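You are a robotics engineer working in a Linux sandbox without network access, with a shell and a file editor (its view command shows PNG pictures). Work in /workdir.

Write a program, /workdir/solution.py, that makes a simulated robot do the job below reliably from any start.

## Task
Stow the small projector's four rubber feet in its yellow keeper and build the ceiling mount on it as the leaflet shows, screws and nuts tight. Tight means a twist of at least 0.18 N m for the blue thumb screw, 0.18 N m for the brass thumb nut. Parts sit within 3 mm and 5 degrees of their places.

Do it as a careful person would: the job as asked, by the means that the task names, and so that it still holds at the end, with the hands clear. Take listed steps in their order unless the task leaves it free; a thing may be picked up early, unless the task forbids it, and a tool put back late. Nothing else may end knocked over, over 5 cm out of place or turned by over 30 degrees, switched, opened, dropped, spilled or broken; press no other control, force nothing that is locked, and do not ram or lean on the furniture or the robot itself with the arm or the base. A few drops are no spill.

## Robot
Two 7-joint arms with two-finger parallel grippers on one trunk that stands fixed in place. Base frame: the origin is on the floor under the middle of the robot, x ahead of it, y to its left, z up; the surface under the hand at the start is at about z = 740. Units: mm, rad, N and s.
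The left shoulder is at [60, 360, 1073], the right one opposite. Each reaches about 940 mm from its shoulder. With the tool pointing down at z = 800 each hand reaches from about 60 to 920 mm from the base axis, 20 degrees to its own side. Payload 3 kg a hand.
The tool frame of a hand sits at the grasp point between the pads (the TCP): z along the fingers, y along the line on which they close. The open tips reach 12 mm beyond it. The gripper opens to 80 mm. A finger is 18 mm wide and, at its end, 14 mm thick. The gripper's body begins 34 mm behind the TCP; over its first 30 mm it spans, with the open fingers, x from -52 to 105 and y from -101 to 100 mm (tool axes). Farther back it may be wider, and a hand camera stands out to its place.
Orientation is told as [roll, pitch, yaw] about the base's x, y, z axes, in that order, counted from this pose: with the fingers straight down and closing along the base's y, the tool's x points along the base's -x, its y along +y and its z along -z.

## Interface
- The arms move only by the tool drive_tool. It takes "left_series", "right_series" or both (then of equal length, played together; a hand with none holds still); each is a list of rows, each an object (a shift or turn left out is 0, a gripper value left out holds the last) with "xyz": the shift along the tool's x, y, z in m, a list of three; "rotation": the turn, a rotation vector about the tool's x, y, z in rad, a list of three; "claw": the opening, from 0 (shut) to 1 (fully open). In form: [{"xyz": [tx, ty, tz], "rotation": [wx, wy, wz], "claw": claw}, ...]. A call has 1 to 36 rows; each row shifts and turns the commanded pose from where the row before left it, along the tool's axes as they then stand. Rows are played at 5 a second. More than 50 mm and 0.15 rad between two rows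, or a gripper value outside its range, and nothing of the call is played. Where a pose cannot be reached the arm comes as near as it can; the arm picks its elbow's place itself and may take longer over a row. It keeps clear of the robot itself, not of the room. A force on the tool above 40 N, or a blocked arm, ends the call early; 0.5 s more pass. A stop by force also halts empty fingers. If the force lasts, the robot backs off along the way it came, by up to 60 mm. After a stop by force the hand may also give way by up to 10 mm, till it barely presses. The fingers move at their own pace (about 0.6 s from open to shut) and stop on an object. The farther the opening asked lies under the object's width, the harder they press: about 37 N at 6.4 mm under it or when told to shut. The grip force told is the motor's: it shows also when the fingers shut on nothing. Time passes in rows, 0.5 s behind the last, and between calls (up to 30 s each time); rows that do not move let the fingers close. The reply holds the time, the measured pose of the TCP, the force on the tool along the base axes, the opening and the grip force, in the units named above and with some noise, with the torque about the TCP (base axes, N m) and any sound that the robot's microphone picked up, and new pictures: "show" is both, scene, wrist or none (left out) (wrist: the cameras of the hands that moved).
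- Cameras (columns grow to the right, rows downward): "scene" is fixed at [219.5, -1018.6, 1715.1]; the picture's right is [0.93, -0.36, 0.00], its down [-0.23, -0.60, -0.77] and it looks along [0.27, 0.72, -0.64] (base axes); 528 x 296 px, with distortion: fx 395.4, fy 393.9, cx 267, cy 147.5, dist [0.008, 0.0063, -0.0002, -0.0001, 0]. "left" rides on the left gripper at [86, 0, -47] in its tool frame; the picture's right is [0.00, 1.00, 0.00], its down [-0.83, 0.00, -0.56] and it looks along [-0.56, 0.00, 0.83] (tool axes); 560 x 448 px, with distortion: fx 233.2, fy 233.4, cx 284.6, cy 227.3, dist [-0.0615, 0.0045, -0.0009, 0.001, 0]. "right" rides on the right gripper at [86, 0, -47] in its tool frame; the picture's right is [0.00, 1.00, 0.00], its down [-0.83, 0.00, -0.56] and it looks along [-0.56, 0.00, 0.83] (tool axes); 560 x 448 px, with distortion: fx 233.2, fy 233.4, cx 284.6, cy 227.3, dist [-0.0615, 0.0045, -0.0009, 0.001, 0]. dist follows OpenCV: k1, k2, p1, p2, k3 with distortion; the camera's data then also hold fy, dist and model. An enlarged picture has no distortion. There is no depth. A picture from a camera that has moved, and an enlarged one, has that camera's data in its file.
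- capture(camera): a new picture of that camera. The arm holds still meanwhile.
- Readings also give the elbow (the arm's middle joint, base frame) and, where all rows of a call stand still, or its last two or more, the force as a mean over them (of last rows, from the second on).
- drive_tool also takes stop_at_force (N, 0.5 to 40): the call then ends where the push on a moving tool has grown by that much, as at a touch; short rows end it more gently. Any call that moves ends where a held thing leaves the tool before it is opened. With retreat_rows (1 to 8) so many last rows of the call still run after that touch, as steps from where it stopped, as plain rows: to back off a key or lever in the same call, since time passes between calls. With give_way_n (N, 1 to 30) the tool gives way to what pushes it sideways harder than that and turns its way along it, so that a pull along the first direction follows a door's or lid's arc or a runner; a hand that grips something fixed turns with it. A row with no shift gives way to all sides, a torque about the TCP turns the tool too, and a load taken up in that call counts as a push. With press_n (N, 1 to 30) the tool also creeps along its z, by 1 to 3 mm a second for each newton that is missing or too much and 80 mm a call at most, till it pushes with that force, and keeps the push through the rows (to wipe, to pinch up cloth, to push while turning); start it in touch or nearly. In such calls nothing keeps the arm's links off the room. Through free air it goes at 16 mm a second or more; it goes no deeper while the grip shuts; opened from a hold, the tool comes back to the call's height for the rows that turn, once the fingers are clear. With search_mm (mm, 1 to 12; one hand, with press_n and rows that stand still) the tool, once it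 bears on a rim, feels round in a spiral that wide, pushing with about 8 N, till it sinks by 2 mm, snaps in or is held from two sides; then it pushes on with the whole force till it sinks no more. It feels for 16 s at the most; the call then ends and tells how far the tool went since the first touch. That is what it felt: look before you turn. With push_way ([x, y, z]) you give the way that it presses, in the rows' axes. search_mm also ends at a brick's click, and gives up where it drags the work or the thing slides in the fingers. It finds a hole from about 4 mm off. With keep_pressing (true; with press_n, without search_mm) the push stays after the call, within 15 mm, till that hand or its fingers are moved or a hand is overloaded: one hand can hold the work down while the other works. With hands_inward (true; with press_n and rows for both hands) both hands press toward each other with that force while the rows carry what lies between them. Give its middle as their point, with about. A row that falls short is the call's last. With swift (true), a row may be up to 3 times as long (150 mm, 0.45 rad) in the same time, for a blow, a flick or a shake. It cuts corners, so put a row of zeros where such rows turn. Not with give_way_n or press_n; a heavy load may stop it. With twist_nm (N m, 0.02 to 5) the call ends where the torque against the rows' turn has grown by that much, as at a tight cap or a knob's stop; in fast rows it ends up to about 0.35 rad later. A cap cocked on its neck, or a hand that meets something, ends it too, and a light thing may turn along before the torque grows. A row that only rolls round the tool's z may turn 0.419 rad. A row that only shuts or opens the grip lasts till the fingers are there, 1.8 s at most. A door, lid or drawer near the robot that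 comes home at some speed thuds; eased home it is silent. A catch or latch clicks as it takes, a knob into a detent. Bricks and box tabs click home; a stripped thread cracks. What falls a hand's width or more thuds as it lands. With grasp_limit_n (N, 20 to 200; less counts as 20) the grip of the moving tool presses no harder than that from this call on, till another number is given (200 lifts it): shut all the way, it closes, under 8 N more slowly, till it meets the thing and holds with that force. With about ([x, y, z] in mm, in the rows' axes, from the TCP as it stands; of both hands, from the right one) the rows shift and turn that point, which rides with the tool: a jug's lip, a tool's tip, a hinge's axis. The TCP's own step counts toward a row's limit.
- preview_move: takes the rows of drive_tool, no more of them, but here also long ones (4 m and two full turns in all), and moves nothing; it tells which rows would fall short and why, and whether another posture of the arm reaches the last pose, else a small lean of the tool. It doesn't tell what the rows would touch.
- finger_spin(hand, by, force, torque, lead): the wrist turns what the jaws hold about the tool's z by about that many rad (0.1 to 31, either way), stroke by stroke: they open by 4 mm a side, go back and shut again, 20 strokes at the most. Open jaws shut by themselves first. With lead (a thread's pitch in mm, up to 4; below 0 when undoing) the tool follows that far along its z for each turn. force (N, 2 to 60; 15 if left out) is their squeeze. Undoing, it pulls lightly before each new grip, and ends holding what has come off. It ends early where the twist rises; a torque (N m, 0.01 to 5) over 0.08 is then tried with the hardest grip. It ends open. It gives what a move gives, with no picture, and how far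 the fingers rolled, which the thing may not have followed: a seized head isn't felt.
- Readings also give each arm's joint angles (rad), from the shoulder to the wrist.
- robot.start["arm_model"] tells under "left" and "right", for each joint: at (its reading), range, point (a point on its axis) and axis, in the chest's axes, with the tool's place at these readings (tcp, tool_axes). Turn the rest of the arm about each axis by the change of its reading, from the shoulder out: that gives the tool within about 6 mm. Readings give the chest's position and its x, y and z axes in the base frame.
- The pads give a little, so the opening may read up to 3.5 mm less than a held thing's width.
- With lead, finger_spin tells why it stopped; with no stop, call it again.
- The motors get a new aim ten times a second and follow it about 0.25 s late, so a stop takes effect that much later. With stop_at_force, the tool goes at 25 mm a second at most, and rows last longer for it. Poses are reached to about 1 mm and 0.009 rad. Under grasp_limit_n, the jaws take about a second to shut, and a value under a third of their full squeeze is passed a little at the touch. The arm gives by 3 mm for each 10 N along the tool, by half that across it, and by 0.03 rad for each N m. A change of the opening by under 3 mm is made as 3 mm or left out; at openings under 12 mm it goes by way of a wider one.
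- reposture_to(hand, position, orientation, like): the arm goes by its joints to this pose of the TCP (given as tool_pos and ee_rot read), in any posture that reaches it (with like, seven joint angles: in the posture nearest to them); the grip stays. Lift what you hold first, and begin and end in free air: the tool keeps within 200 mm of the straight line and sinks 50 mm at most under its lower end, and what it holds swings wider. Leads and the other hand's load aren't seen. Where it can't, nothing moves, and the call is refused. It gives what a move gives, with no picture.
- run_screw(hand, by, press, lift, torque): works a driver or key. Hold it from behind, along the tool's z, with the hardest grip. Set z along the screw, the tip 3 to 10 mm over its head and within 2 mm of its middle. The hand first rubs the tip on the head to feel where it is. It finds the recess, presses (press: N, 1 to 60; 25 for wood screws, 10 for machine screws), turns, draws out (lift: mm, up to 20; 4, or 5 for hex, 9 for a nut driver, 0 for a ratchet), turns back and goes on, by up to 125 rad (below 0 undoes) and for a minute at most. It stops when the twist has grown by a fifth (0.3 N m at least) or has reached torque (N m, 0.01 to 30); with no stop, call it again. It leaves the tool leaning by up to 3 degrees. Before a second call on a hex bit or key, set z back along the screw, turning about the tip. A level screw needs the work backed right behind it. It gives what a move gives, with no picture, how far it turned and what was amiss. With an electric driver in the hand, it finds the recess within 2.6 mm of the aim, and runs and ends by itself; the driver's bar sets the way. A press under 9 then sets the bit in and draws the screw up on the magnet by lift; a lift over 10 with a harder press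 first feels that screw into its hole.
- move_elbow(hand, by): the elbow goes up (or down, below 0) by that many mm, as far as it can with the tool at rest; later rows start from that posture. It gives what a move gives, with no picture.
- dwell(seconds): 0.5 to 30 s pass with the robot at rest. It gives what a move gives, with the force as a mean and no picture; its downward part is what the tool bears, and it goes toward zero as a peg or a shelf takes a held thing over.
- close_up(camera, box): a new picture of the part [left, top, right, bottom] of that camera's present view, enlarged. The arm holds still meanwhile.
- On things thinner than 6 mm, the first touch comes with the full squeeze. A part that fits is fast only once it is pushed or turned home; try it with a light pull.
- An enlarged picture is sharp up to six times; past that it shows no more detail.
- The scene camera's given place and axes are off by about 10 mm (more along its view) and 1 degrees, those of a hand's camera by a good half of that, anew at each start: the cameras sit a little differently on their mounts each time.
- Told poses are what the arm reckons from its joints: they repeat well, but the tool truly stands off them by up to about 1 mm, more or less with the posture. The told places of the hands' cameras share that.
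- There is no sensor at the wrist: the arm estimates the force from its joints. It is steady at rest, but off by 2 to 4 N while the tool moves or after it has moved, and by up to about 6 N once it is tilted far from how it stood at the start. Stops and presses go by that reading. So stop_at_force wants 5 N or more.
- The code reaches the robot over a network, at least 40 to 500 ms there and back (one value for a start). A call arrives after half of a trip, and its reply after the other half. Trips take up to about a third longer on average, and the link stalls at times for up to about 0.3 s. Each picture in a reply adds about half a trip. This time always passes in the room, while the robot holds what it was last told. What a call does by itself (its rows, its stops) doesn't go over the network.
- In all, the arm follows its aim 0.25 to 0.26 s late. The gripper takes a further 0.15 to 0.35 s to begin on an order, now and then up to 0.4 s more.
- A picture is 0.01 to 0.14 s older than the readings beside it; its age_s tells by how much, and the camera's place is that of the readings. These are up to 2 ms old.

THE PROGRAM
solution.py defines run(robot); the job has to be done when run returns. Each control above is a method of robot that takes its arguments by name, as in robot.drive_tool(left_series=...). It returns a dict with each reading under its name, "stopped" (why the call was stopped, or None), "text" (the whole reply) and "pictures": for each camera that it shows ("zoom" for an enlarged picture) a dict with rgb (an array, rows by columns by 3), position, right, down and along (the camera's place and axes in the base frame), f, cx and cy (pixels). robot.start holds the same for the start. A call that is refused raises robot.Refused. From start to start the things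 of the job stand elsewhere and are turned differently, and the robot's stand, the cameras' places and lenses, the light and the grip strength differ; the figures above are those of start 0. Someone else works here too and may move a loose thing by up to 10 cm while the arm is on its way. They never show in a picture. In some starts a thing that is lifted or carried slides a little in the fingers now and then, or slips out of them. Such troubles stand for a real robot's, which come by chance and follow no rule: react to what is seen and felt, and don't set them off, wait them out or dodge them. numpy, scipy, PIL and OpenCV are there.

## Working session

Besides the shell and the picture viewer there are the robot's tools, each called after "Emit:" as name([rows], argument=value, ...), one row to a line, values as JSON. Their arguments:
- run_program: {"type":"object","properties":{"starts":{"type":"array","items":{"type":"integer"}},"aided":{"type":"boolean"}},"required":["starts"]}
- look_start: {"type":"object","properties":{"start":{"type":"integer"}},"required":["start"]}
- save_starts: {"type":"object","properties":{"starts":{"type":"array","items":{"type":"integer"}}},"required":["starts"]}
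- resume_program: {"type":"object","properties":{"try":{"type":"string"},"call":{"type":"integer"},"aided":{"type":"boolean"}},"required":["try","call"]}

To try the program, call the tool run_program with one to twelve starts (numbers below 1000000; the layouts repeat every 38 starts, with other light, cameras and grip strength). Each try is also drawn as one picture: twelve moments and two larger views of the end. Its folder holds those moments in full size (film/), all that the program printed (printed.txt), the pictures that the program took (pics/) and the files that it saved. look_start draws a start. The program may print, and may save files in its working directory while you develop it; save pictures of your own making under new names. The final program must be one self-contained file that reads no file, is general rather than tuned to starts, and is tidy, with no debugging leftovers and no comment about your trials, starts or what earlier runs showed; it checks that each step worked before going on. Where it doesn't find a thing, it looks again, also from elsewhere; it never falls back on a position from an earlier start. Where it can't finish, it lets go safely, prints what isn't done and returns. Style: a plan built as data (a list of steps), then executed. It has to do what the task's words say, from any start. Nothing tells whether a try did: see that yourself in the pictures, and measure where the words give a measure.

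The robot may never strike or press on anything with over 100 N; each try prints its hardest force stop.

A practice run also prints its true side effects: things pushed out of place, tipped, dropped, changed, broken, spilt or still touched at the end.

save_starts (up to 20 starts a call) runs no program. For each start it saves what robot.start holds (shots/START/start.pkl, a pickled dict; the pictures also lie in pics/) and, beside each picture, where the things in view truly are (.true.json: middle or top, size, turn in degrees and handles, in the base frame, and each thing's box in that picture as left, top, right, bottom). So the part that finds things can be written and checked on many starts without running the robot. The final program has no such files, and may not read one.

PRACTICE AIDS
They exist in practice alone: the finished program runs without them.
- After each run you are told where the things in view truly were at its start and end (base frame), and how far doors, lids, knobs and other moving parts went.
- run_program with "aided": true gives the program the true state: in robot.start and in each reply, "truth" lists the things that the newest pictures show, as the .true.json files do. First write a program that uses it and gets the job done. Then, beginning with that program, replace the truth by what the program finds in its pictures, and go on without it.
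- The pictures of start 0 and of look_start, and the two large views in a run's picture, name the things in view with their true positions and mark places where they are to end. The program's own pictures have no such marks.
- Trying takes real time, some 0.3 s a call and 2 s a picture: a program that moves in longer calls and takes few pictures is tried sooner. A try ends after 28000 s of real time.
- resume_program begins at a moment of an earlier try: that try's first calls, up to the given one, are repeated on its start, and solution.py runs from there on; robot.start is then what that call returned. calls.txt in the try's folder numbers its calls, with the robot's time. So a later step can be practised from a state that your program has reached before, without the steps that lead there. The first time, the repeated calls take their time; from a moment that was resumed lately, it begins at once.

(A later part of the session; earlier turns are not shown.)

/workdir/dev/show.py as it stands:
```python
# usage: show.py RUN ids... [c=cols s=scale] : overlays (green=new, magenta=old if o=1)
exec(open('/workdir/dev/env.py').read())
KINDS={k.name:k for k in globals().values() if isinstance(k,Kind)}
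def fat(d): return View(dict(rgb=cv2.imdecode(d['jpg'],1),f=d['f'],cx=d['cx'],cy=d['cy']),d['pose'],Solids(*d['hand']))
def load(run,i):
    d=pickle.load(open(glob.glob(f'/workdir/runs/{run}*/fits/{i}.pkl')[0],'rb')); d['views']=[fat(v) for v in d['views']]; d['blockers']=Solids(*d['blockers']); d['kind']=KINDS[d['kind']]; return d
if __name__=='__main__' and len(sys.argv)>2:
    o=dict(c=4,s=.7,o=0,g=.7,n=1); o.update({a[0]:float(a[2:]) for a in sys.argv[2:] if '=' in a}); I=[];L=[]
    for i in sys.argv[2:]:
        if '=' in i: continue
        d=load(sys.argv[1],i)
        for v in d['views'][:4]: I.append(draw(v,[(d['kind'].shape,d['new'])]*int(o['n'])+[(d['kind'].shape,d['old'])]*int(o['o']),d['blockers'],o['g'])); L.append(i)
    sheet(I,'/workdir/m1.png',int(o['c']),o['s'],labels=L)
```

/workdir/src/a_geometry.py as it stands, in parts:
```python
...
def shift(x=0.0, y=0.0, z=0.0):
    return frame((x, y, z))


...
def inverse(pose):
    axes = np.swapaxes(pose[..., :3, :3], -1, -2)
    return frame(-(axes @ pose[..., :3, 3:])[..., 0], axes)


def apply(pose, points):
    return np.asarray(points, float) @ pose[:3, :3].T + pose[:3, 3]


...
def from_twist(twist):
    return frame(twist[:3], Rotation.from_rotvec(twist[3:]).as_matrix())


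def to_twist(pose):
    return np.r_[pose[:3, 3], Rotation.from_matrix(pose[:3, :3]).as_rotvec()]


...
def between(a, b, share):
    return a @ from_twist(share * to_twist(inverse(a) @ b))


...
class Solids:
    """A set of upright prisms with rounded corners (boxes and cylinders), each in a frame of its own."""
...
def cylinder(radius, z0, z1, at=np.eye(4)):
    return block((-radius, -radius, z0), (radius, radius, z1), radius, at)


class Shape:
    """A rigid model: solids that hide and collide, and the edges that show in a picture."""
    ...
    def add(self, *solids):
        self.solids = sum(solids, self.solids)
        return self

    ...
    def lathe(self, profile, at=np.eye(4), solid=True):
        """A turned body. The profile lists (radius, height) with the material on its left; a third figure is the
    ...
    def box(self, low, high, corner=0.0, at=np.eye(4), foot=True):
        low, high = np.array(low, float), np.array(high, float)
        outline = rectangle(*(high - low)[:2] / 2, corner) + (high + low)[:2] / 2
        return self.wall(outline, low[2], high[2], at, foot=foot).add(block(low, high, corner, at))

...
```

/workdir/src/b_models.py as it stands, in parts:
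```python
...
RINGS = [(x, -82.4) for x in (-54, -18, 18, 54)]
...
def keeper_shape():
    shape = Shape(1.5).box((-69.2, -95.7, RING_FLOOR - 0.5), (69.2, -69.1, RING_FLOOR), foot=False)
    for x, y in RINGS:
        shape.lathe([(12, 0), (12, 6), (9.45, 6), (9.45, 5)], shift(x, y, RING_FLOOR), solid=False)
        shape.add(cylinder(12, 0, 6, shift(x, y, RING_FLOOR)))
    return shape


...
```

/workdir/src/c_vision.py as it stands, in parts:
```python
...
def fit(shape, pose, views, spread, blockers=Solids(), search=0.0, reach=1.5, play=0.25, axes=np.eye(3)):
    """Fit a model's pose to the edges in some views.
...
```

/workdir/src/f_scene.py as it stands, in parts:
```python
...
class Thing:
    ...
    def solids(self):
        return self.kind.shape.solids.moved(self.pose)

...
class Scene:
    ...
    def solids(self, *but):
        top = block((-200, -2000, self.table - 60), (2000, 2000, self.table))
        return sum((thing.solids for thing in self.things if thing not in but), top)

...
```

Emit:
run_program(starts=[1,4,5,9,11,13,15,16,21,24,31,32])

```text
start 1: the program ran to its end; ended at 144 s after 121 calls; force stops 0; side effects: none; picture: runs/015_start1/film.png
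truly, at the start (base frame, mm): small projector middle [627.0, 5.0, 787.0], turned -90.0 degrees; rubber foot middle [565.0, 104.0, 838.0], turned -90.0 degrees; rubber foot middle [709.0, 105.0, 838.0], turned -90.0 degrees; rubber foot middle [566.0, -96.0, 838.0], turned -90.0 degrees; rubber foot middle [710.0, -95.0, 838.0], turned -90.0 degrees; white spacer middle [770.0, -119.0, 749.0], turned -173.0 degrees; white spacer middle [558.0, -157.0, 749.0], turned 108.0 degrees; white spacer middle [476.0, -206.0, 749.0], turned -3.0 degrees; white spacer middle [561.0, -405.0, 749.0], turned -168.0 degrees; mount arm middle [661.0, 327.0, 762.0], turned 103.0 degrees; mount arm middle [624.0, 222.0, 764.0], turned -74.0 degrees; mount disc middle [904.0, -364.0, 764.0], turned 151.0 degrees; drop post middle [861.0, 305.0, 784.0], turned 146.0 degrees; red locking pin middle [601.0, -337.0, 764.0], turned -90.0 degrees; blue thumb screw middle [735.0, -426.0, 753.0], turned -21.0 degrees; blue thumb screw middle [510.0, -367.0, 753.0], turned 147.0 degrees
truly, at the end (base frame, mm): small projector middle [627.0, 5.0, 787.0], turned -90.0 degrees; rubber foot middle [565.0, 104.0, 838.0], turned -90.0 degrees; rubber foot middle [709.0, 105.0, 838.0], turned -90.0 degrees; rubber foot middle [566.0, -96.0, 838.0], turned -90.0 degrees; rubber foot middle [710.0, -95.0, 838.0], turned -90.0 degrees; white spacer middle [770.0, -119.0, 749.0], turned -173.0 degrees; white spacer middle [558.0, -157.0, 749.0], turned 108.0 degrees; white spacer middle [476.0, -206.0, 749.0], turned -3.0 degrees; white spacer middle [561.0, -405.0, 749.0], turned -168.0 degrees; mount arm middle [661.0, 327.0, 762.0], turned 103.0 degrees; mount arm middle [624.0, 222.0, 764.0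], turned -74.0 degrees; mount disc middle [904.0, -364.0, 764.0], turned 151.0 degrees; drop post middle [861.0, 305.0, 784.0], turned 146.0 degrees; red locking pin middle [601.0, -337.0, 764.0], turned -90.0 degrees; blue thumb screw middle [735.0, -426.0, 753.0], turned -21.0 degrees; blue thumb screw middle [510.0, -367.0, 753.0], turned 147.0 degrees
projector [638.   4. 740.] -90.00000000000001 1.0273738
right 65 [0.75, 0.78, 0.78, 0.87, 0.76, 0.78, 0.75]
left 65 [0.61, 0.76, 0.77, 0.89, 0.77, 0.8, 0.75]
t 143.5

start 4: the program ran to its end; ended at 169 s after 120 calls; force stops 0; side effects: none; picture: runs/015_start4/film.png
truly, at the start (base frame, mm): small projector middle [655.0, 113.0, 787.0], turned -178.0 degrees; rubber foot middle [753.0, 177.0, 838.0], turned -178.0 degrees; rubber foot middle [758.0, 33.0, 838.0], turned -178.0 degrees; rubber foot middle [553.0, 171.0, 838.0], turned -178.0 degrees; rubber foot middle [558.0, 27.0, 838.0], turned -178.0 degrees; white spacer middle [479.0, -303.0, 749.0], turned -162.0 degrees; white spacer middle [726.0, -134.0, 749.0], turned 156.0 degrees; white spacer middle [536.0, -173.0, 757.0], turned 31.0 degrees; white spacer middle [395.0, 5.0, 749.0], turned 86.0 degrees; mount arm middle [560.0, 390.0, 764.0], turned 119.0 degrees; mount arm middle [595.0, 327.0, 764.0], turned -61.0 degrees; mount disc middle [872.0, -248.0, 764.0], turned 75.0 degrees; drop post middle [794.0, 465.0, 784.0], turned 26.0 degrees; red locking pin middle [547.0, -206.0, 764.0], turned -95.0 degrees; blue thumb screw middle [634.0, -337.0, 753.0], turned -33.0 degrees; blue thumb screw middle [474.0, -13.0, 753.0], turned -54.0 degrees
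truly, at the end (base frame, mm): small projector middle [655.0, 113.0, 787.0], turned -178.0 degrees; rubber foot middle [753.0, 177.0, 838.0], turned -178.0 degrees; rubber foot middle [758.0, 33.0, 838.0], turned -178.0 degrees; rubber foot middle [553.0, 171.0, 838.0], turned -178.0 degrees; rubber foot middle [558.0, 27.0, 838.0], turned -178.0 degrees; white spacer middle [479.0, -303.0, 749.0], turned -162.0 degrees; white spacer middle [726.0, -134.0, 749.0], turned 156.0 degrees; white spacer middle [536.0, -173.0, 757.0], turned 31.0 degrees; white spacer middle [395.0, 5.0, 749.0], turned 86.0 degrees; mount arm middle [560.0, 390.0, 764.0], turned 119.0 degrees; mount arm middle [595.0, 327.0, 764.0], turned -61.0 degrees; mount disc middle [872.0, -248.0, 764.0], turned 75.0 degrees; drop post middle [794.0, 465.0, 784.0], turned 26.0 degrees; red locking pin middle [547.0, -206.0, 764.0], turned -95.0 degrees; blue thumb screw middle [634.0, -337.0, 753.0], turned -33.0 degrees; blue thumb screw middle [474.0, -13.0, 753.0], turned -54.0 degrees
projector [656. 104. 740.] -177.00000000000003 0.98105794
right 31 [0.6, 0.73, 0.89, 0.64, 0.61, 0.66, 0.73]
left 61 [0.89, 0.82, 0.65, 0.86, 0.87, 0.75, 0.85]
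t 168.3

start 5: the program ran to its end; ended at 124 s after 118 calls; force stops 0; side effects: none; picture: runs/015_start5/film.png
truly, at the start (base frame, mm): small projector middle [672.0, 145.0, 787.0], turned 2.0 degrees; rubber foot middle [575.0, 81.0, 838.0], turned 2.0 degrees; rubber foot middle [569.0, 225.0, 838.0], turned 2.0 degrees; rubber foot middle [774.0, 88.0, 838.0], turned 2.0 degrees; rubber foot middle [769.0, 232.0, 838.0], turned 2.0 degrees; white spacer middle [464.0, 148.0, 749.0], turned 35.0 degrees; white spacer middle [788.0, -54.0, 749.0], turned 14.0 degrees; white spacer middle [522.0, -24.0, 749.0], turned 71.0 degrees; white spacer middle [535.0, -250.0, 749.0], turned -3.0 degrees; mount arm middle [653.0, 491.0, 757.0], turned 23.0 degrees; mount arm middle [608.0, 345.0, 764.0], turned -90.0 degrees; mount disc middle [838.0, -214.0, 764.0], turned -60.0 degrees; drop post middle [843.0, 395.0, 792.0], turned -92.0 degrees; red locking pin middle [601.0, -187.0, 764.0], turned -90.0 degrees; blue thumb screw middle [851.0, 213.0, 753.0], turned -162.0 degrees; blue thumb screw middle [857.0, 23.0, 753.0], turned -140.0 degrees
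truly, at the end (base frame, mm): small projector middle [672.0, 145.0, 787.0], turned 2.0 degrees; rubber foot middle [575.0, 81.0, 838.0], turned 2.0 degrees; rubber foot middle [569.0, 225.0, 838.0], turned 2.0 degrees; rubber foot middle [774.0, 88.0, 838.0], turned 2.0 degrees; rubber foot middle [769.0, 232.0, 838.0], turned 2.0 degrees; white spacer middle [464.0, 148.0, 749.0], turned 35.0 degrees; white spacer middle [788.0, -54.0, 749.0], turned 14.0 degrees; white spacer middle [522.0, -24.0, 749.0], turned 71.0 degrees; white spacer middle [535.0, -250.0, 749.0], turned -3.0 degrees; mount arm middle [653.0, 491.0, 757.0], turned 23.0 degrees; mount arm middle [608.0, 345.0, 764.0], turned -90.0 degrees; mount disc middle [838.0, -214.0, 764.0], turned -60.0 degrees; drop post middle [843.0, 395.0, 792.0], turned -92.0 degrees; red locking pin middle [601.0, -187.0, 764.0], turned -90.0 degrees; blue thumb screw middle [851.0, 213.0, 753.0], turned -162.0 degrees; blue thumb screw middle [857.0, 23.0, 753.0], turned -140.0 degrees
projector [676. 162. 740.] 0.0 0.7975526
right 40 [0.59, 0.47, 0.58, 0.63, 0.49, 0.63, 0.36]
left 53 [0.86, 0.86, 0.65, 0.78, 0.52, 0.59, 0.7]
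t 124.3

start 9: the program ran to its end; ended at 142 s after 117 calls; force stops 0; side effects: none; picture: runs/015_start9/film.png
truly, at the start (base frame, mm): small projector middle [669.0, 89.0, 787.0], turned -86.0 degrees; rubber foot middle [601.0, 185.0, 838.0], turned -86.0 degrees; rubber foot middle [745.0, 195.0, 838.0], turned -86.0 degrees; rubber foot middle [615.0, -15.0, 838.0], turned -86.0 degrees; rubber foot middle [759.0, -4.0, 838.0], turned -86.0 degrees; white spacer middle [737.0, -323.0, 749.0], turned -165.0 degrees; white spacer middle [601.0, -313.0, 749.0], turned -102.0 degrees; white spacer middle [434.0, -234.0, 749.0], turned 134.0 degrees; white spacer middle [457.0, 82.0, 749.0], turned -172.0 degrees; mount arm middle [444.0, 420.0, 753.0], turned 101.0 degrees; mount arm middle [547.0, 303.0, 764.0], turned -75.0 degrees; mount disc middle [774.0, -171.0, 764.0], turned -91.0 degrees; drop post middle [894.0, 383.0, 784.0], turned 33.0 degrees; red locking pin middle [551.0, -237.0, 764.0], turned -90.0 degrees; blue thumb screw middle [496.0, -39.0, 753.0], turned -47.0 degrees; blue thumb screw middle [540.0, -149.0, 757.0], turned 30.0 degrees
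truly, at the end (base frame, mm): small projector middle [669.0, 89.0, 787.0], turned -86.0 degrees; rubber foot middle [601.0, 185.0, 838.0], turned -86.0 degrees; rubber foot middle [745.0, 195.0, 838.0], turned -86.0 degrees; rubber foot middle [615.0, -15.0, 838.0], turned -86.0 degrees; rubber foot middle [759.0, -4.0, 838.0], turned -86.0 degrees; white spacer middle [737.0, -323.0, 749.0], turned -165.0 degrees; white spacer middle [601.0, -313.0, 749.0], turned -102.0 degrees; white spacer middle [434.0, -234.0, 749.0], turned 134.0 degrees; white spacer middle [457.0, 82.0, 749.0], turned -172.0 degrees; mount arm middle [444.0, 420.0, 753.0], turned 101.0 degrees; mount arm middle [547.0, 303.0, 764.0], turned -75.0 degrees; mount disc middle [774.0, -171.0, 764.0], turned -91.0 degrees; drop post middle [894.0, 383.0, 784.0], turned 33.0 degrees; red locking pin middle [551.0, -237.0, 764.0], turned -90.0 degrees; blue thumb screw middle [496.0, -39.0, 753.0], turned -47.0 degrees; blue thumb screw middle [540.0, -149.0, 757.0], turned 30.0 degrees
projector [674.  92. 740.] -87.0 0.86820614
right 56 [0.65, 0.71, 0.86, 0.74, 0.7, 0.8, 0.78]
left 68 [0.88, 0.82, 0.71, 0.73, 0.53, 0.85, 0.82]
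t 141.9

start 11: the program ran to its end; ended at 191 s after 124 calls; force stops 0; side effects: none; picture: runs/015_start11/film.png
truly, at the start (base frame, mm): small projector middle [726.0, 89.0, 787.0], turned -16.0 degrees; rubber foot middle [613.0, 58.0, 838.0], turned -16.0 degrees; rubber foot middle [652.0, 196.0, 838.0], turned -16.0 degrees; rubber foot middle [805.0, 3.0, 838.0], turned -16.0 degrees; rubber foot middle [845.0, 141.0, 838.0], turned -16.0 degrees; white spacer middle [573.0, -154.0, 757.0], turned 48.0 degrees; white spacer middle [843.0, -274.0, 749.0], turned -17.0 degrees; white spacer middle [442.0, -158.0, 749.0], turned -79.0 degrees; white spacer middle [771.0, -328.0, 749.0], turned 87.0 degrees; mount arm middle [601.0, 433.0, 753.0], turned -61.0 degrees; mount arm middle [649.0, 298.0, 764.0], turned -94.0 degrees; mount disc middle [820.0, -170.0, 764.0], turned -90.0 degrees; drop post middle [827.0, 403.0, 760.0], turned -179.0 degrees; red locking pin middle [601.0, -237.0, 764.0], turned -90.0 degrees; blue thumb screw middle [517.0, -18.0, 753.0], turned -167.0 degrees; blue thumb screw middle [677.0, -330.0, 753.0], turned 64.0 degrees
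truly, at the end (base frame, mm): small projector middle [726.0, 89.0, 787.0], turned -16.0 degrees; rubber foot middle [613.0, 58.0, 838.0], turned -16.0 degrees; rubber foot middle [652.0, 196.0, 838.0], turned -16.0 degrees; rubber foot middle [805.0, 3.0, 838.0], turned -16.0 degrees; rubber foot middle [845.0, 141.0, 838.0], turned -16.0 degrees; white spacer middle [573.0, -154.0, 757.0], turned 48.0 degrees; white spacer middle [843.0, -274.0, 749.0], turned -17.0 degrees; white spacer middle [442.0, -158.0, 749.0], turned -79.0 degrees; white spacer middle [771.0, -328.0, 749.0], turned 87.0 degrees; mount arm middle [601.0, 433.0, 753.0], turned -61.0 degrees; mount arm middle [649.0, 298.0, 764.0], turned -94.0 degrees; mount disc middle [820.0, -170.0, 764.0], turned -90.0 degrees; drop post middle [827.0, 403.0, 760.0], turned -179.0 degrees; red locking pin middle [601.0, -237.0, 764.0], turned -90.0 degrees; blue thumb screw middle [517.0, -18.0, 753.0], turned -167.0 degrees; blue thumb screw middle [677.0, -330.0, 753.0], turned 64.0 degrees
projector [730. 100. 740.] -14.999999999999996 1.0017039
right 32 [0.86, 0.79, 0.85, 0.74, 0.83, 0.85, 0.61]
left 33 [0.9, 0.62, 0.88, 0.83, 0.85, 0.83, 0.88]
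t 190.2

start 13: the program ran to its end; ended at 182 s after 121 calls; force stops 0; side effects: none; picture: runs/015_start13/film.png
truly, at the start (base frame, mm): small projector middle [677.0, 127.0, 787.0], turned -88.0 degrees; rubber foot middle [613.0, 225.0, 838.0], turned -88.0 degrees; rubber foot middle [757.0, 229.0, 838.0], turned -88.0 degrees; rubber foot middle [618.0, 25.0, 838.0], turned -88.0 degrees; rubber foot middle [762.0, 29.0, 838.0], turned -88.0 degrees; white spacer middle [504.0, -4.0, 749.0], turned 92.0 degrees; white spacer middle [454.0, -221.0, 749.0], turned -31.0 degrees; white spacer middle [603.0, -17.0, 748.0], turned -173.0 degrees; white spacer middle [619.0, -269.0, 749.0], turned 90.0 degrees; mount arm middle [700.0, 477.0, 753.0], turned -40.0 degrees; mount arm middle [519.0, 367.0, 762.0], turned -133.0 degrees; mount disc middle [820.0, -120.0, 764.0], turned -90.0 degrees; drop post middle [908.0, 454.0, 784.0], turned -159.0 degrees; red locking pin middle [601.0, -187.0, 764.0], turned -90.0 degrees; blue thumb screw middle [666.0, -276.0, 753.0], turned 136.0 degrees; blue thumb screw middle [882.0, 97.0, 753.0], turned 108.0 degrees
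truly, at the end (base frame, mm): small projector middle [677.0, 127.0, 787.0], turned -88.0 degrees; rubber foot middle [613.0, 225.0, 838.0], turned -88.0 degrees; rubber foot middle [757.0, 229.0, 838.0], turned -88.0 degrees; rubber foot middle [618.0, 25.0, 838.0], turned -88.0 degrees; rubber foot middle [762.0, 29.0, 838.0], turned -88.0 degrees; white spacer middle [504.0, -4.0, 749.0], turned 92.0 degrees; white spacer middle [454.0, -221.0, 749.0], turned -31.0 degrees; white spacer middle [603.0, -17.0, 748.0], turned -173.0 degrees; white spacer middle [619.0, -269.0, 749.0], turned 90.0 degrees; mount arm middle [700.0, 477.0, 753.0], turned -40.0 degrees; mount arm middle [519.0, 367.0, 762.0], turned -133.0 degrees; mount disc middle [820.0, -120.0, 764.0], turned -90.0 degrees; drop post middle [908.0, 454.0, 784.0], turned -159.0 degrees; red locking pin middle [601.0, -187.0, 764.0], turned -90.0 degrees; blue thumb screw middle [666.0, -276.0, 753.0], turned 136.0 degrees; blue thumb screw middle [882.0, 97.0, 753.0], turned 108.0 degrees
projector [686. 124. 740.] -90.00000000000001 0.91449064
right 49 [0.61, 0.67, 0.9, 0.76, 0.57, 0.8, 0.84]
left 66 [0.87, 0.84, 0.73, 0.73, 0.84, 0.7, 0.76]
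t 180.7

start 15: the program ran to its end; ended at 174 s after 123 calls; force stops 0; side effects: none; picture: runs/015_start15/film.png
truly, at the start (base frame, mm): small projector middle [635.0, 124.0, 787.0], turned -180.0 degrees; rubber foot middle [735.0, 185.0, 838.0], turned -180.0 degrees; rubber foot middle [735.0, 41.0, 838.0], turned -180.0 degrees; rubber foot middle [535.0, 185.0, 838.0], turned -180.0 degrees; rubber foot middle [535.0, 41.0, 838.0], turned -180.0 degrees; white spacer middle [888.0, 121.0, 749.0], turned -90.0 degrees; white spacer middle [535.0, -304.0, 749.0], turned -37.0 degrees; white spacer middle [653.0, -36.0, 749.0], turned -8.0 degrees; white spacer middle [498.0, -52.0, 749.0], turned -176.0 degrees; mount arm middle [602.0, 435.0, 752.0], turned -32.0 degrees; mount arm middle [701.0, 303.0, 764.0], turned -85.0 degrees; mount disc middle [862.0, -145.0, 764.0], turned 12.0 degrees; drop post middle [899.0, 264.0, 769.0], turned 120.0 degrees; red locking pin middle [651.0, -237.0, 764.0], turned -90.0 degrees; blue thumb screw middle [806.0, 95.0, 753.0], turned 41.0 degrees; blue thumb screw middle [730.0, -271.0, 757.0], turned -66.0 degrees
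truly, at the end (base frame, mm): small projector middle [635.0, 124.0, 787.0], turned -180.0 degrees; rubber foot middle [735.0, 185.0, 838.0], turned -180.0 degrees; rubber foot middle [735.0, 41.0, 838.0], turned -180.0 degrees; rubber foot middle [535.0, 185.0, 838.0], turned -180.0 degrees; rubber foot middle [535.0, 41.0, 838.0], turned -180.0 degrees; white spacer middle [888.0, 121.0, 749.0], turned -90.0 degrees; white spacer middle [535.0, -304.0, 749.0], turned -37.0 degrees; white spacer middle [653.0, -36.0, 749.0], turned -8.0 degrees; white spacer middle [498.0, -52.0, 749.0], turned -176.0 degrees; mount arm middle [602.0, 435.0, 752.0], turned -32.0 degrees; mount arm middle [701.0, 303.0, 764.0], turned -85.0 degrees; mount disc middle [862.0, -145.0, 764.0], turned 12.0 degrees; drop post middle [899.0, 264.0, 769.0], turned 120.0 degrees; red locking pin middle [651.0, -237.0, 764.0], turned -90.0 degrees; blue thumb screw middle [806.0, 95.0, 753.0], turned 41.0 degrees; blue thumb screw middle [730.0, -271.0, 757.0], turned -66.0 degrees
projector [636. 116. 740.] 179.99999999999997 0.9599727
right 31 [0.8, 0.7, 0.89, 0.72, 0.83, 0.7, 0.86]
left 55 [0.88, 0.78, 0.63, 0.86, 0.77, 0.76, 0.86]
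t 173.8

start 16: the program ran to its end; ended at 146 s after 130 calls; force stops 0; side effects: none; picture: runs/015_start16/film.png
truly, at the start (base frame, mm): small projector middle [456.0, 114.0, 787.0], turned 178.0 degrees; rubber foot middle [558.0, 172.0, 838.0], turned 178.0 degrees; rubber foot middle [553.0, 28.0, 838.0], turned 178.0 degrees; rubber foot middle [358.0, 179.0, 838.0], turned 178.0 degrees; rubber foot middle [353.0, 35.0, 838.0], turned 178.0 degrees; white spacer middle [759.0, 153.0, 749.0], turned -144.0 degrees; white spacer middle [395.0, -42.0, 749.0], turned 107.0 degrees; white spacer middle [590.0, -113.0, 757.0], turned -10.0 degrees; white spacer middle [720.0, 165.0, 749.0], turned 80.0 degrees; mount arm middle [583.0, 508.0, 754.0], turned 62.0 degrees; mount arm middle [611.0, 374.0, 764.0], turned -89.0 degrees; mount disc middle [792.0, -226.0, 764.0], turned 178.0 degrees; drop post middle [827.0, 252.0, 775.0], turned 56.0 degrees; red locking pin middle [535.0, -187.0, 764.0], turned -84.0 degrees; blue thumb screw middle [575.0, -284.0, 753.0], turned -105.0 degrees; blue thumb screw middle [724.0, -98.0, 753.0], turned -25.0 degrees
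truly, at the end (base frame, mm): small projector middle [456.0, 114.0, 787.0], turned 178.0 degrees; rubber foot middle [558.0, 172.0, 838.0], turned 178.0 degrees; rubber foot middle [553.0, 28.0, 838.0], turned 178.0 degrees; rubber foot middle [358.0, 179.0, 838.0], turned 178.0 degrees; rubber foot middle [353.0, 35.0, 838.0], turned 178.0 degrees; white spacer middle [759.0, 153.0, 749.0], turned -144.0 degrees; white spacer middle [395.0, -42.0, 749.0], turned 107.0 degrees; white spacer middle [590.0, -113.0, 757.0], turned -10.0 degrees; white spacer middle [720.0, 165.0, 749.0], turned 80.0 degrees; mount arm middle [583.0, 508.0, 754.0], turned 62.0 degrees; mount arm middle [611.0, 374.0, 764.0], turned -89.0 degrees; mount disc middle [792.0, -226.0, 764.0], turned 178.0 degrees; drop post middle [827.0, 252.0, 775.0], turned 56.0 degrees; red locking pin middle [535.0, -187.0, 764.0], turned -84.0 degrees; blue thumb screw middle [575.0, -284.0, 753.0], turned -105.0 degrees; blue thumb screw middle [724.0, -98.0, 753.0], turned -25.0 degrees
projector [456. 104. 740.] 179.99999999999997 1.0184314
right 53 [0.81, 0.89, 0.75, 0.84, 0.78, 0.74, 0.75]
left 53 [0.46, 0.77, 0.61, 0.48, 0.81, 0.85, 0.68]
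t 146.2

start 21: the program ran to its end; ended at 171 s after 124 calls; force stops 0; side effects: none; picture: runs/015_start21/film.png
truly, at the start (base frame, mm): small projector middle [698.0, 83.0, 787.0], turned 94.0 degrees; rubber foot middle [765.0, -12.0, 838.0], turned 94.0 degrees; rubber foot middle [622.0, -22.0, 838.0], turned 94.0 degrees; rubber foot middle [752.0, 187.0, 838.0], turned 94.0 degrees; rubber foot middle [609.0, 178.0, 838.0], turned 94.0 degrees; white spacer middle [402.0, -57.0, 749.0], turned -107.0 degrees; white spacer middle [463.0, 83.0, 749.0], turned -107.0 degrees; white spacer middle [538.0, -44.0, 749.0], turned -26.0 degrees; white spacer middle [427.0, -251.0, 749.0], turned 176.0 degrees; mount arm middle [564.0, 379.0, 764.0], turned 116.0 degrees; mount arm middle [595.0, 314.0, 764.0], turned -64.0 degrees; mount disc middle [814.0, -246.0, 764.0], turned -91.0 degrees; drop post middle [795.0, 443.0, 784.0], turned -48.0 degrees; red locking pin middle [551.0, -237.0, 764.0], turned -90.0 degrees; blue thumb screw middle [523.0, 88.0, 753.0], turned 37.0 degrees; blue thumb screw middle [475.0, -306.0, 753.0], turned -56.0 degrees
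truly, at the end (base frame, mm): small projector middle [698.0, 83.0, 787.0], turned 94.0 degrees; rubber foot middle [765.0, -12.0, 838.0], turned 94.0 degrees; rubber foot middle [622.0, -22.0, 838.0], turned 94.0 degrees; rubber foot middle [752.0, 187.0, 838.0], turned 94.0 degrees; rubber foot middle [609.0, 178.0, 838.0], turned 94.0 degrees; white spacer middle [402.0, -57.0, 749.0], turned -107.0 degrees; white spacer middle [463.0, 83.0, 749.0], turned -107.0 degrees; white spacer middle [538.0, -44.0, 749.0], turned -26.0 degrees; white spacer middle [427.0, -251.0, 749.0], turned 176.0 degrees; mount arm middle [564.0, 379.0, 764.0], turned 116.0 degrees; mount arm middle [595.0, 314.0, 764.0], turned -64.0 degrees; mount disc middle [814.0, -246.0, 764.0], turned -91.0 degrees; drop post middle [795.0, 443.0, 784.0], turned -48.0 degrees; red locking pin middle [551.0, -237.0, 764.0], turned -90.0 degrees; blue thumb screw middle [523.0, 88.0, 753.0], turned 37.0 degrees; blue thumb screw middle [475.0, -306.0, 753.0], turned -56.0 degrees
projector [686.  84. 740.] 92.99999999999999 1.1183226
right 13 [0.89, 0.8, 0.74, 0.81, 0.77, 0.76, 0.77]
left 22 [0.9, 0.8, 0.78, 0.82, 0.81, 0.56, 0.85]
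t 170.3

start 24: the program ran to its end; ended at 159 s after 126 calls; force stops 0; side effects: none; picture: runs/015_start24/film.png
truly, at the start (base frame, mm): small projector middle [585.0, 167.0, 787.0], turned 92.0 degrees; rubber foot middle [650.0, 70.0, 838.0], turned 92.0 degrees; rubber foot middle [506.0, 64.0, 838.0], turned 92.0 degrees; rubber foot middle [642.0, 270.0, 838.0], turned 92.0 degrees; rubber foot middle [498.0, 264.0, 838.0], turned 92.0 degrees; white spacer middle [664.0, -228.0, 749.0], turned -42.0 degrees; white spacer middle [742.0, 186.0, 749.0], turned 21.0 degrees; white spacer middle [682.0, -16.0, 748.0], turned -98.0 degrees; white spacer middle [746.0, 104.0, 749.0], turned -32.0 degrees; mount arm middle [576.0, 528.0, 757.0], turned -136.0 degrees; mount arm middle [544.0, 363.0, 758.0], turned 93.0 degrees; mount disc middle [849.0, -149.0, 764.0], turned 146.0 degrees; drop post middle [773.0, 322.0, 784.0], turned 115.0 degrees; red locking pin middle [547.0, -133.0, 764.0], turned -92.0 degrees; blue thumb screw middle [796.0, 235.0, 753.0], turned 158.0 degrees; blue thumb screw middle [803.0, 65.0, 753.0], turned -157.0 degrees
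truly, at the end (base frame, mm): small projector middle [585.0, 167.0, 787.0], turned 92.0 degrees; rubber foot middle [650.0, 70.0, 838.0], turned 92.0 degrees; rubber foot middle [506.0, 64.0, 838.0], turned 92.0 degrees; rubber foot middle [642.0, 270.0, 838.0], turned 92.0 degrees; rubber foot middle [498.0, 264.0, 838.0], turned 92.0 degrees; white spacer middle [664.0, -228.0, 749.0], turned -42.0 degrees; white spacer middle [682.0, -16.0, 748.0], turned -98.0 degrees; white spacer middle [746.0, 104.0, 749.0], turned -32.0 degrees; mount arm middle [576.0, 528.0, 757.0], turned -136.0 degrees; mount arm middle [544.0, 363.0, 758.0], turned 93.0 degrees; mount disc middle [849.0, -149.0, 764.0], turned 146.0 degrees; drop post middle [773.0, 322.0, 784.0], turned 115.0 degrees; red locking pin middle [547.0, -133.0, 764.0], turned -92.0 degrees; blue thumb screw middle [796.0, 235.0, 753.0], turned 158.0 degrees; blue thumb screw middle [803.0, 65.0, 753.0], turned -157.0 degrees; blue thumb screw middle [547.0, -231.0, 753.0], turned 18.0 degrees
projector [574. 166. 740.] 92.99999999999999 1.0815828
right 18 [0.88, 0.81, 0.83, 0.82, 0.85, 0.61, 0.82]
left 33 [0.83, 0.75, 0.82, 0.88, 0.83, 0.86, 0.85]
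t 158.6

start 31: the program ran to its end; ended at 167 s after 118 calls; force stops 0; side effects: none; picture: runs/015_start31/film.png
truly, at the start (base frame, mm): small projector middle [687.0, -22.0, 787.0], turned -87.0 degrees; rubber foot middle [620.0, 75.0, 838.0], turned -87.0 degrees; rubber foot middle [764.0, 83.0, 838.0], turned -87.0 degrees; rubber foot middle [631.0, -125.0, 838.0], turned -87.0 degrees; rubber foot middle [774.0, -117.0, 838.0], turned -87.0 degrees; white spacer middle [533.0, 13.0, 749.0], turned -53.0 degrees; white spacer middle [807.0, -247.0, 749.0], turned 32.0 degrees; white spacer middle [501.0, -152.0, 749.0], turned -164.0 degrees; white spacer middle [730.0, -424.0, 749.0], turned -172.0 degrees; mount arm middle [599.0, 275.0, 764.0], turned 71.0 degrees; mount arm middle [552.0, 199.0, 762.0], turned -110.0 degrees; mount disc middle [925.0, -359.0, 764.0], turned 105.0 degrees; drop post middle [759.0, 174.0, 784.0], turned -87.0 degrees; red locking pin middle [601.0, -337.0, 764.0], turned -90.0 degrees; blue thumb screw middle [664.0, -441.0, 753.0], turned -50.0 degrees; blue thumb screw middle [770.0, -199.0, 753.0], turned -149.0 degrees
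truly, at the end (base frame, mm): small projector middle [687.0, -22.0, 787.0], turned -87.0 degrees; rubber foot middle [620.0, 75.0, 838.0], turned -87.0 degrees; rubber foot middle [764.0, 83.0, 838.0], turned -87.0 degrees; rubber foot middle [631.0, -125.0, 838.0], turned -87.0 degrees; rubber foot middle [774.0, -117.0, 838.0], turned -87.0 degrees; white spacer middle [533.0, 13.0, 749.0], turned -53.0 degrees; white spacer middle [807.0, -247.0, 749.0], turned 32.0 degrees; white spacer middle [501.0, -152.0, 749.0], turned -164.0 degrees; white spacer middle [730.0, -424.0, 749.0], turned -172.0 degrees; mount arm middle [599.0, 275.0, 764.0], turned 71.0 degrees; mount arm middle [552.0, 199.0, 762.0], turned -110.0 degrees; mount disc middle [925.0, -359.0, 764.0], turned 105.0 degrees; drop post middle [759.0, 174.0, 784.0], turned -87.0 degrees; red locking pin middle [601.0, -337.0, 764.0], turned -90.0 degrees; blue thumb screw middle [664.0, -441.0, 753.0], turned -50.0 degrees; blue thumb screw middle [770.0, -199.0, 753.0], turned -149.0 degrees
projector [696. -18. 740.] -87.0 0.95557696
right 65 [0.81, 0.73, 0.82, 0.76, 0.76, 0.81, 0.77]
left 63 [0.65, 0.71, 0.85, 0.46, 0.8, 0.8, 0.62]
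t 166.7

start 32: the program ran to its end; ended at 129 s after 119 calls; force stops 0; side effects: none; picture: runs/015_start32/film.png
truly, at the start (base frame, mm): small projector middle [736.0, 123.0, 787.0], turned -90.0 degrees; rubber foot middle [675.0, 223.0, 838.0], turned -90.0 degrees; rubber foot middle [819.0, 223.0, 838.0], turned -90.0 degrees; rubber foot middle [675.0, 23.0, 838.0], turned -90.0 degrees; rubber foot middle [819.0, 23.0, 838.0], turned -90.0 degrees; white spacer middle [574.0, 11.0, 749.0], turned 37.0 degrees; white spacer middle [567.0, -192.0, 749.0], turned -8.0 degrees; white spacer middle [485.0, -39.0, 749.0], turned 104.0 degrees; white spacer middle [683.0, -20.0, 748.0], turned 1.0 degrees; mount arm middle [679.0, 459.0, 763.0], turned -94.0 degrees; mount arm middle [688.0, 336.0, 762.0], turned -95.0 degrees; mount disc middle [870.0, -120.0, 764.0], turned -90.0 degrees; drop post middle [910.0, 79.0, 784.0], turned -99.0 degrees; red locking pin middle [651.0, -187.0, 764.0], turned -90.0 degrees; blue thumb screw middle [666.0, -297.0, 753.0], turned 105.0 degrees; blue thumb screw middle [798.0, -237.0, 753.0], turned 84.0 degrees
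truly, at the end (base frame, mm): small projector middle [736.0, 123.0, 787.0], turned -90.0 degrees; rubber foot middle [675.0, 223.0, 838.0], turned -90.0 degrees; rubber foot middle [819.0, 223.0, 838.0], turned -90.0 degrees; rubber foot middle [675.0, 23.0, 838.0], turned -90.0 degrees; rubber foot middle [819.0, 23.0, 838.0], turned -90.0 degrees; white spacer middle [574.0, 11.0, 749.0], turned 37.0 degrees; white spacer middle [567.0, -192.0, 749.0], turned -8.0 degrees; white spacer middle [485.0, -39.0, 749.0], turned 104.0 degrees; white spacer middle [683.0, -20.0, 748.0], turned 1.0 degrees; mount arm middle [679.0, 459.0, 763.0], turned -94.0 degrees; mount arm middle [688.0, 336.0, 762.0], turned -95.0 degrees; mount disc middle [870.0, -120.0, 764.0], turned -90.0 degrees; drop post middle [910.0, 79.0, 784.0], turned -99.0 degrees; red locking pin middle [651.0, -187.0, 764.0], turned -90.0 degrees; blue thumb screw middle [666.0, -297.0, 753.0], turned 105.0 degrees; blue thumb screw middle [798.0, -237.0, 753.0], turned 84.0 degrees
projector [744. 120. 740.] -90.00000000000001 0.93775344
right 40 [0.62, 0.66, 0.87, 0.74, 0.6, 0.63, 0.65]
left 61 [0.89, 0.72, 0.79, 0.9, 0.83, 0.83, 0.81]
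t 128.7
```

```bash
cd /workdir
cat >> src/c_vision.py <<'E'


def calibrate(shape, pose, views):
    """Shift the cameras of one hand's views on their mount till all agree on a level model.

    Returns the shift of the camera, the model's pose and how many of the views bear them out.
    """
    told, first = [view.pose for view in views], pose
    doubt = np.diag([0.2] * 3 + [0.001] * 3) ** 2
    spread = np.array([8, 8, 8, 0.01, 0.01, 0.01, 20, 20, 8, 0.002, 0.002, 0.1])
    x = np.zeros(12)
    for search, reach, slack in ((16, 3.0, 15), (4, 2.0, 5), (0, 1.0, 2)):
        fits = [fit(shape, pose, [view], np.array([1, 1, 1, 0.002, 0.002, 0.004]) * slack, Solids(), search, reach, 0.01)
                for view in views]
        middle = shape.solids.poses[:, :3, 3].mean(0)
        seen = [(camera, inverse(view.pose) @ found.pose,
                 found.support ** 2 * np.linalg.inv(np.linalg.cholesky(np.linalg.inv(found.information) + doubt)))
                for camera, view, found in zip(told, views, fits)]

        def errors(x):
            model = first @ from_twist(x[6:])
            found = [camera @ from_twist(x[:6]) @ local for camera, local, _ in seen]
            gaps = [np.r_[apply(each, middle) - apply(model, middle), to_twist(each @ inverse(model))[3:]] for each in found]
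            return np.concatenate([weight @ gap for (_, _, weight), gap in zip(seen, gaps)] + [x / spread])

        for loss in ('soft_l1', 'cauchy'):
            x = least_squares(errors, x, x_scale=spread, loss=loss, f_scale=2.0).x
        pose = first @ from_twist(x[6:])
        for view, camera in zip(views, told):
            view.pose = camera @ from_twist(x[:6])
    agreed = np.linalg.norm(errors(x)[:-12].reshape(-1, 6), axis=1) < 5
    return from_twist(x[:6]), pose, sum(agreed & np.array([found.support > 0.55 for found in fits]))
E
cat > dev/sv.py <<'E'
exec(open('/workdir/dev/show.py').read().split("if __name__")[0])
STARTS=[0,12,1,4,5,9,11,13,15,16,21,24,31,32]
def raw(s): return pickle.load(open(glob.glob(f'/workdir/runs/01[45]_start{s}/survey.pkl')[0],'rb'))
def truth(s): return json.load(open(glob.glob(f'/workdir/shots/{s}/pics/*scene.true.json')[0]))['things']
def survey(s,stations=range(5),cal=True):
    d=raw(s); C=pickle.load(open('/workdir/dev/cal.pkl','rb'))[s]; V=[]
    for side,k,tool,v in d['survey']:
        if k in stations:
            v=fat(v); v.side=side; v.station=k
            if cal: v.pose=v.pose@C[side][0]
            V.append(v)
    return V,between(C['left'][1],C['right'][1],.5)
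E
cat > dev/c1.py <<'E'
exec(open('/workdir/dev/sv.py').read())
C={}; KS=keeper_shape()
for s in STARTS:
    d=raw(s); C[s]={}; tr=np.mean([t['centre'] for t in truth(s) if t['name']=='rubber foot'],0)
    for side in('left','right'):
        t0=time.time(); V=[fat(v) for h,o,t,v in d['cal'] if h==side]; D,P,n=calibrate(KS,d['P'],V); C[s][side]=(D,P)
        F=[fit(KS,P,[v],[2,2,2,.004,.004,.008],reach=1,play=.01) for v in V]; e=np.array([apply(f.pose,[0,-82,85])-apply(P,[0,-82,85]) for f in F])
        print(s,side,n,to_twist(D)*[1,1,1,1e3,1e3,1e3],'P',P[:3,3]-[tr[0],tr[1],740],P[:2,2]*1e3,'rms',(e**2).mean(0)**.5,'minsup %.2f %.0fs'%(min(f.support for f in F),time.time()-t0))
pickle.dump(C,open('/workdir/dev/cal.pkl','wb'))
E
python dev/c1.py
```

```text
0 left 7 [-0.77 -6.94  1.9  -5.37  1.78  6.39] P [-0.15 -0.09 -0.49] [-0.48  0.03] rms [0.38 0.15 0.55] minsup 0.73 1s
0 right 7 [ 0.31  1.51 -8.19 -2.52  3.89 -1.34] P [-0.25 -0.13 -1.05] [-0.36  0.62] rms [0.19 0.21 0.34] minsup 0.74 1s
12 left 7 [-0.07 -1.65  1.61 -8.93 -4.13 -2.68] P [-0.27 -0.23 -1.05] [-2.07  0.66] rms [0.35 0.24 0.55] minsup 0.71 1s
12 right 7 [ 3.76 -1.98 -0.34 -6.91  2.82  4.05] P [-1.45  0.09 -0.68] [0.07 2.1 ] rms [0.62 0.43 0.72] minsup 0.70 1s
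1 left 7 [ 1.18 -0.91 -5.73  0.58  3.8  -4.53] P [ 0.38  0.28 -1.5 ] [-0.99 -0.23] rms [0.23 0.14 0.58] minsup 0.71 1s
1 right 7 [ 1.04 -2.98  0.21  0.29 -0.92  2.5 ] P [-0.13 -0.75 -2.63] [-0.58  0.22] rms [0.17 0.19 0.6 ] minsup 0.72 1s
4 left 7 [ 4.21 -1.55  4.13  3.   -0.26  3.14] P [-0.34 -0.31 -0.66] [-0.44  1.07] rms [0.25 0.24 0.52] minsup 0.73 1s
4 right 7 [ 2.19 -2.75 10.53 -0.75 -6.81  3.71] P [-0.22 -1.68  1.02] [-0.89  0.01] rms [0.21 0.51 0.42] minsup 0.73 1s
5 left 7 [ 6.15 -0.27  3.24 10.91  2.56 -8.32] P [-0.04 -0.24 -0.56] [-0.73 -0.43] rms [0.34 0.06 0.45] minsup 0.70 1s
5 right 7 [ 0.66 -3.69 20.11  2.35  8.5  -5.35] P [-0.23 -0.43 -0.75] [-1.16  0.13] rms [0.26 0.09 0.56] minsup 0.71 1s
9 left 7 [ 1.82  5.09  9.13 -6.96  8.97 -2.66] P [-0.4   0.1  -0.98] [-1.31 -0.23] rms [0.26 0.78 0.77] minsup 0.70 1s
9 right 7 [-2.26  0.55  5.53  6.35 -4.14  7.51] P [-1.23  0.25 -1.83] [-0.91  0.32] rms [0.21 0.34 0.51] minsup 0.69 1s
11 left 7 [ 2.08 -3.73 -4.41  3.21  2.38 -6.69] P [-0.45  0.16 -0.87] [-2.04 -0.02] rms [0.2  0.17 0.51] minsup 0.81 1s
11 right 7 [-7.95 -6.86  3.16  8.58  5.13 -2.33] P [-0.25 -0.15 -0.87] [-0.53 -0.91] rms [0.33 0.19 0.47] minsup 0.74 1s
13 left 7 [  0.66  -1.14   6.1    3.52  -1.19 -12.78] P [ 0.34 -0.9  -0.25] [-1.08  0.67] rms [0.26 0.25 0.67] minsup 0.68 1s
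13 right 7 [ -6.02   6.25 -11.36  -1.52   0.44   2.06] P [ 0.16  0.52 -2.12] [-0.56 -1.37] rms [0.22 0.43 0.6 ] minsup 0.70 1s
15 left 7 [ 4.54 -3.26 -2.69  6.73 -5.53 -4.99] P [-0.52  0.39 -0.25] [-0.37  0.87] rms [0.3  0.28 0.56] minsup 0.71 1s
15 right 7 [ 5.08 -2.5   6.87  1.86  1.76  6.47] P [-0.61  0.71 -1.11] [-0.02  0.72] rms [0.32 0.28 0.61] minsup 0.70 1s
16 left 7 [ 5.42 -3.48  4.75 -3.57  7.29 -6.06] P [-0.31 -0.42 -0.75] [-0.36  0.84] rms [0.29 0.26 0.61] minsup 0.72 1s
16 right 7 [ 0.13 -2.51  3.09 -1.34  3.04 12.66] P [ 0.46 -0.36 -0.31] [-0.45  1.03] rms [0.43 0.32 0.39] minsup 0.71 1s
21 left 7 [ 0.35 -1.6  -2.48 -0.53 -0.07  4.69] P [-0.14 -1.32 -1.86] [-0.64  0.15] rms [0.21 0.12 0.43] minsup 0.72 1s
21 right 7 [ 0.67 -1.17 -0.99 -4.16 -5.37 -2.14] P [ 0.27 -0.08 -1.46] [0.26 0.48] rms [0.4  0.43 0.6 ] minsup 0.73 1s
24 left 7 [ 3.07  0.32 -1.26  4.52 -8.51 -1.68] P [-0.3  -0.6  -1.11] [ 0.07 -0.23] rms [0.3  0.3  0.54] minsup 0.73 1s
24 right 7 [-1.38  4.92 -7.17  4.63 -0.64  5.41] P [ 0.04 -0.36 -0.55] [-0.08 -0.59] rms [0.38 0.48 0.49] minsup 0.77 1s
31 left 7 [  4.2    2.65 -11.46   7.77   3.17  -5.95] P [-0.51  0.27 -1.07] [-0.8  -0.98] rms [0.29 0.18 0.45] minsup 0.71 1s
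31 right 7 [  0.48  -5.22   1.55 -10.74  13.86   8.7 ] P [-0.27 -0.24 -1.16] [-0.42 -0.31] rms [0.35 0.28 0.6 ] minsup 0.71 1s
32 left 7 [ 0.94  2.62 -1.76  0.59 -3.43 -6.29] P [-0.95 -1.29 -1.06] [-1.29 -0.41] rms [0.09 0.73 0.62] minsup 0.70 1s
32 right 7 [  1.98  -0.23 -10.95  -0.82  -0.83  -3.52] P [-0.75 -0.19 -1.68] [-0.62 -0.37] rms [0.25 0.31 0.61] minsup 0.69 1s
```

```bash
cd /workdir; cat > dev/c2.py <<'E'
exec(open('/workdir/dev/sv.py').read())
C=pickle.load(open('dev/cal.pkl','rb')); KS=keeper_shape(); mid=np.array([0,-82.4,85]); R=[]
for s in STARTS:
    d=raw(s)
    for side in('left','right'):
        D,P=C[s][side]; O=[o for h,o,t,v in d['cal'] if h==side]; V=[fat(v) for h,o,t,v in d['cal'] if h==side]
        for v in V: v.pose=v.pose@D
        F=[fit(KS,P,[v],[3,3,3,.001,.001,.008],reach=1,play=.01) for v in V]; L=np.array([apply(inverse(v.pose)@f.pose,mid) for v,f in zip(V,F)])
        def err(x,w):
            o=[]
            for v,l,f in zip(V,L,F):
                c=v.pose@from_twist(x[:6]); e=(apply(c,l*(1+x[9]))-apply(P,mid)-x[6:9])@c[:3,:3]; o.append(np.r_[e/[.2,.2,.4],to_twist(c@inverse(v.pose)@f.pose@inverse(P))[5]*500-x[10]])
            return np.r_[np.concatenate(o),x[:3]/10,x[3:6]/.005,x[9]*w]
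        r=least_squares(err,np.zeros(11),args=(20,),x_scale=[1,1,1,.01,.01,.01,1,1,1,.01,1]); r0=least_squares(err,np.zeros(11),args=(1e5,),x_scale=[1,1,1,.01,.01,.01,1,1,1,.01,1])
        R.append([r.x[9]*1e3,P[2,3]+r.x[8]-740,r.x[2],r.cost,P[2,3]+r0.x[8]-740,r0.x[2],r0.cost])
R=np.array(R); print(R[:8]); print(R.mean(0),R.std(0))
E
python dev/c2.py
```

```text
[[-4.51 -0.32  0.68  7.18 -0.6  -0.19  8.88]
 [-2.27 -1.06  0.46  7.96 -1.13 -0.05  8.41]
 [-2.96 -1.69  1.23  8.77 -1.9   0.57  9.33]
 [-7.33 -0.48  1.59 14.32 -0.65 -0.38 18.38]
 [-9.09 -0.8   1.44  5.05 -2.15  0.2   9.59]
 [-8.51 -1.99  1.31  9.5  -3.27  0.21 13.47]
 [-4.25 -0.69  0.87 11.94 -0.78 -0.16 13.54]
 [-1.45  0.54  0.66 29.29  0.59  0.27 29.47]]
[-5.19 -0.85  1.07 10.39 -1.05 -0.14 12.95] [2.53 0.55 0.48 4.97 0.74 0.28 4.99]
```

```bash
cd /workdir; cat > dev/c3.py <<'E'
exec(open('/workdir/dev/sv.py').read())
C=pickle.load(open('dev/cal.pkl','rb'))
def K(p):
    hx,hy,ro,ri,h,t=p
    s=Shape(1.5).box((-hx,-82.4-hy,81.5),(hx,-82.4+hy,82),foot=False)
    for x,y in RINGS: s.lathe([(ro,0),(ro,h),(ri,h),(ri,h-1)],shift(x,y,82),solid=False); s.add(cylinder(ro,0,h,shift(x,y,82)))
    return s
VV=[]
for s in STARTS[:8]:
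    d=raw(s)
    for side in('left','right'):
        D,P=C[s][side]
        for v in [fat(v) for h,o,t,v in d['cal'] if h==side][:3]: v.pose=v.pose@D; VV.append((v,P))
def sc(p): s=K(p); return np.mean([fit(s,P,[v],[3,3,3,.002,.002,.008],reach=.8,play=.01).support for v,P in VV])
p=np.array([69.2,13.3,12,9.45,6,0]); b=sc(p); print(b)
for i in range(5):
    o=[]
    for d in(-.2,.2): q=p.copy(); q[i]+=d; o.append(sc(q))
    cur=o[0]+o[1]-2*b; st=np.clip(-.2*(o[1]-o[0])/2/cur,-.4,.4) if cur<0 else .3*np.sign(o[1]-o[0]); p[i]+=st; b=sc(p); print(i,np.round(o,4),p,round(b,4))
E
python dev/c3.py
```

```text
0.7907085418548694
0 [0.79 0.79] [69.4  13.3  12.    9.45  6.    0.  ] 0.7924
1 [0.82 0.74] [69.4  12.97 12.    9.45  6.    0.  ] 0.8123
2 [0.84 0.76] [69.4  12.97 11.66  9.45  6.    0.  ] 0.8362
3 [0.79 0.86] [69.4  12.97 11.66  9.82  6.    0.  ] 0.8548
4 [0.86 0.85] [69.4  12.97 11.66  9.82  5.79  0.  ] 0.8568
```

```bash
cd /workdir; sed -i 's/p=np.array(\[69.2,13.3,12,9.45,6,0\])/p=np.array([69.4,12.97,11.66,9.82,5.8,0])/; s/for i in range(5):/for i in [0,1,2,3,4,0,2,3]:/; s/(-.2,.2)/(-.12,.12)/; s/-.2\*(o/-.12*(o/' dev/c3.py; python dev/c3.py
```

```text
0.8561531427422868
0 [0.86 0.85] [69.   12.97 11.66  9.82  5.8   0.  ] 0.8675
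1 [0.85 0.87] [69.   13.03 11.66  9.82  5.8   0.  ] 0.8698
2 [0.85 0.88] [69.   13.03 11.78  9.82  5.8   0.  ] 0.8766
3 [0.89 0.85] [69.   13.03 11.78  9.68  5.8   0.  ] 0.8863
4 [0.89 0.89] [69.   13.03 11.78  9.68  5.76  0.  ] 0.8864
0 [0.89 0.89] [69.01 13.03 11.78  9.68  5.76  0.  ] 0.8865
2 [0.88 0.88] [69.01 13.03 11.77  9.68  5.76  0.  ] 0.8863
3 [0.88 0.88] [69.01 13.03 11.77  9.68  5.76  0.  ] 0.8861
```

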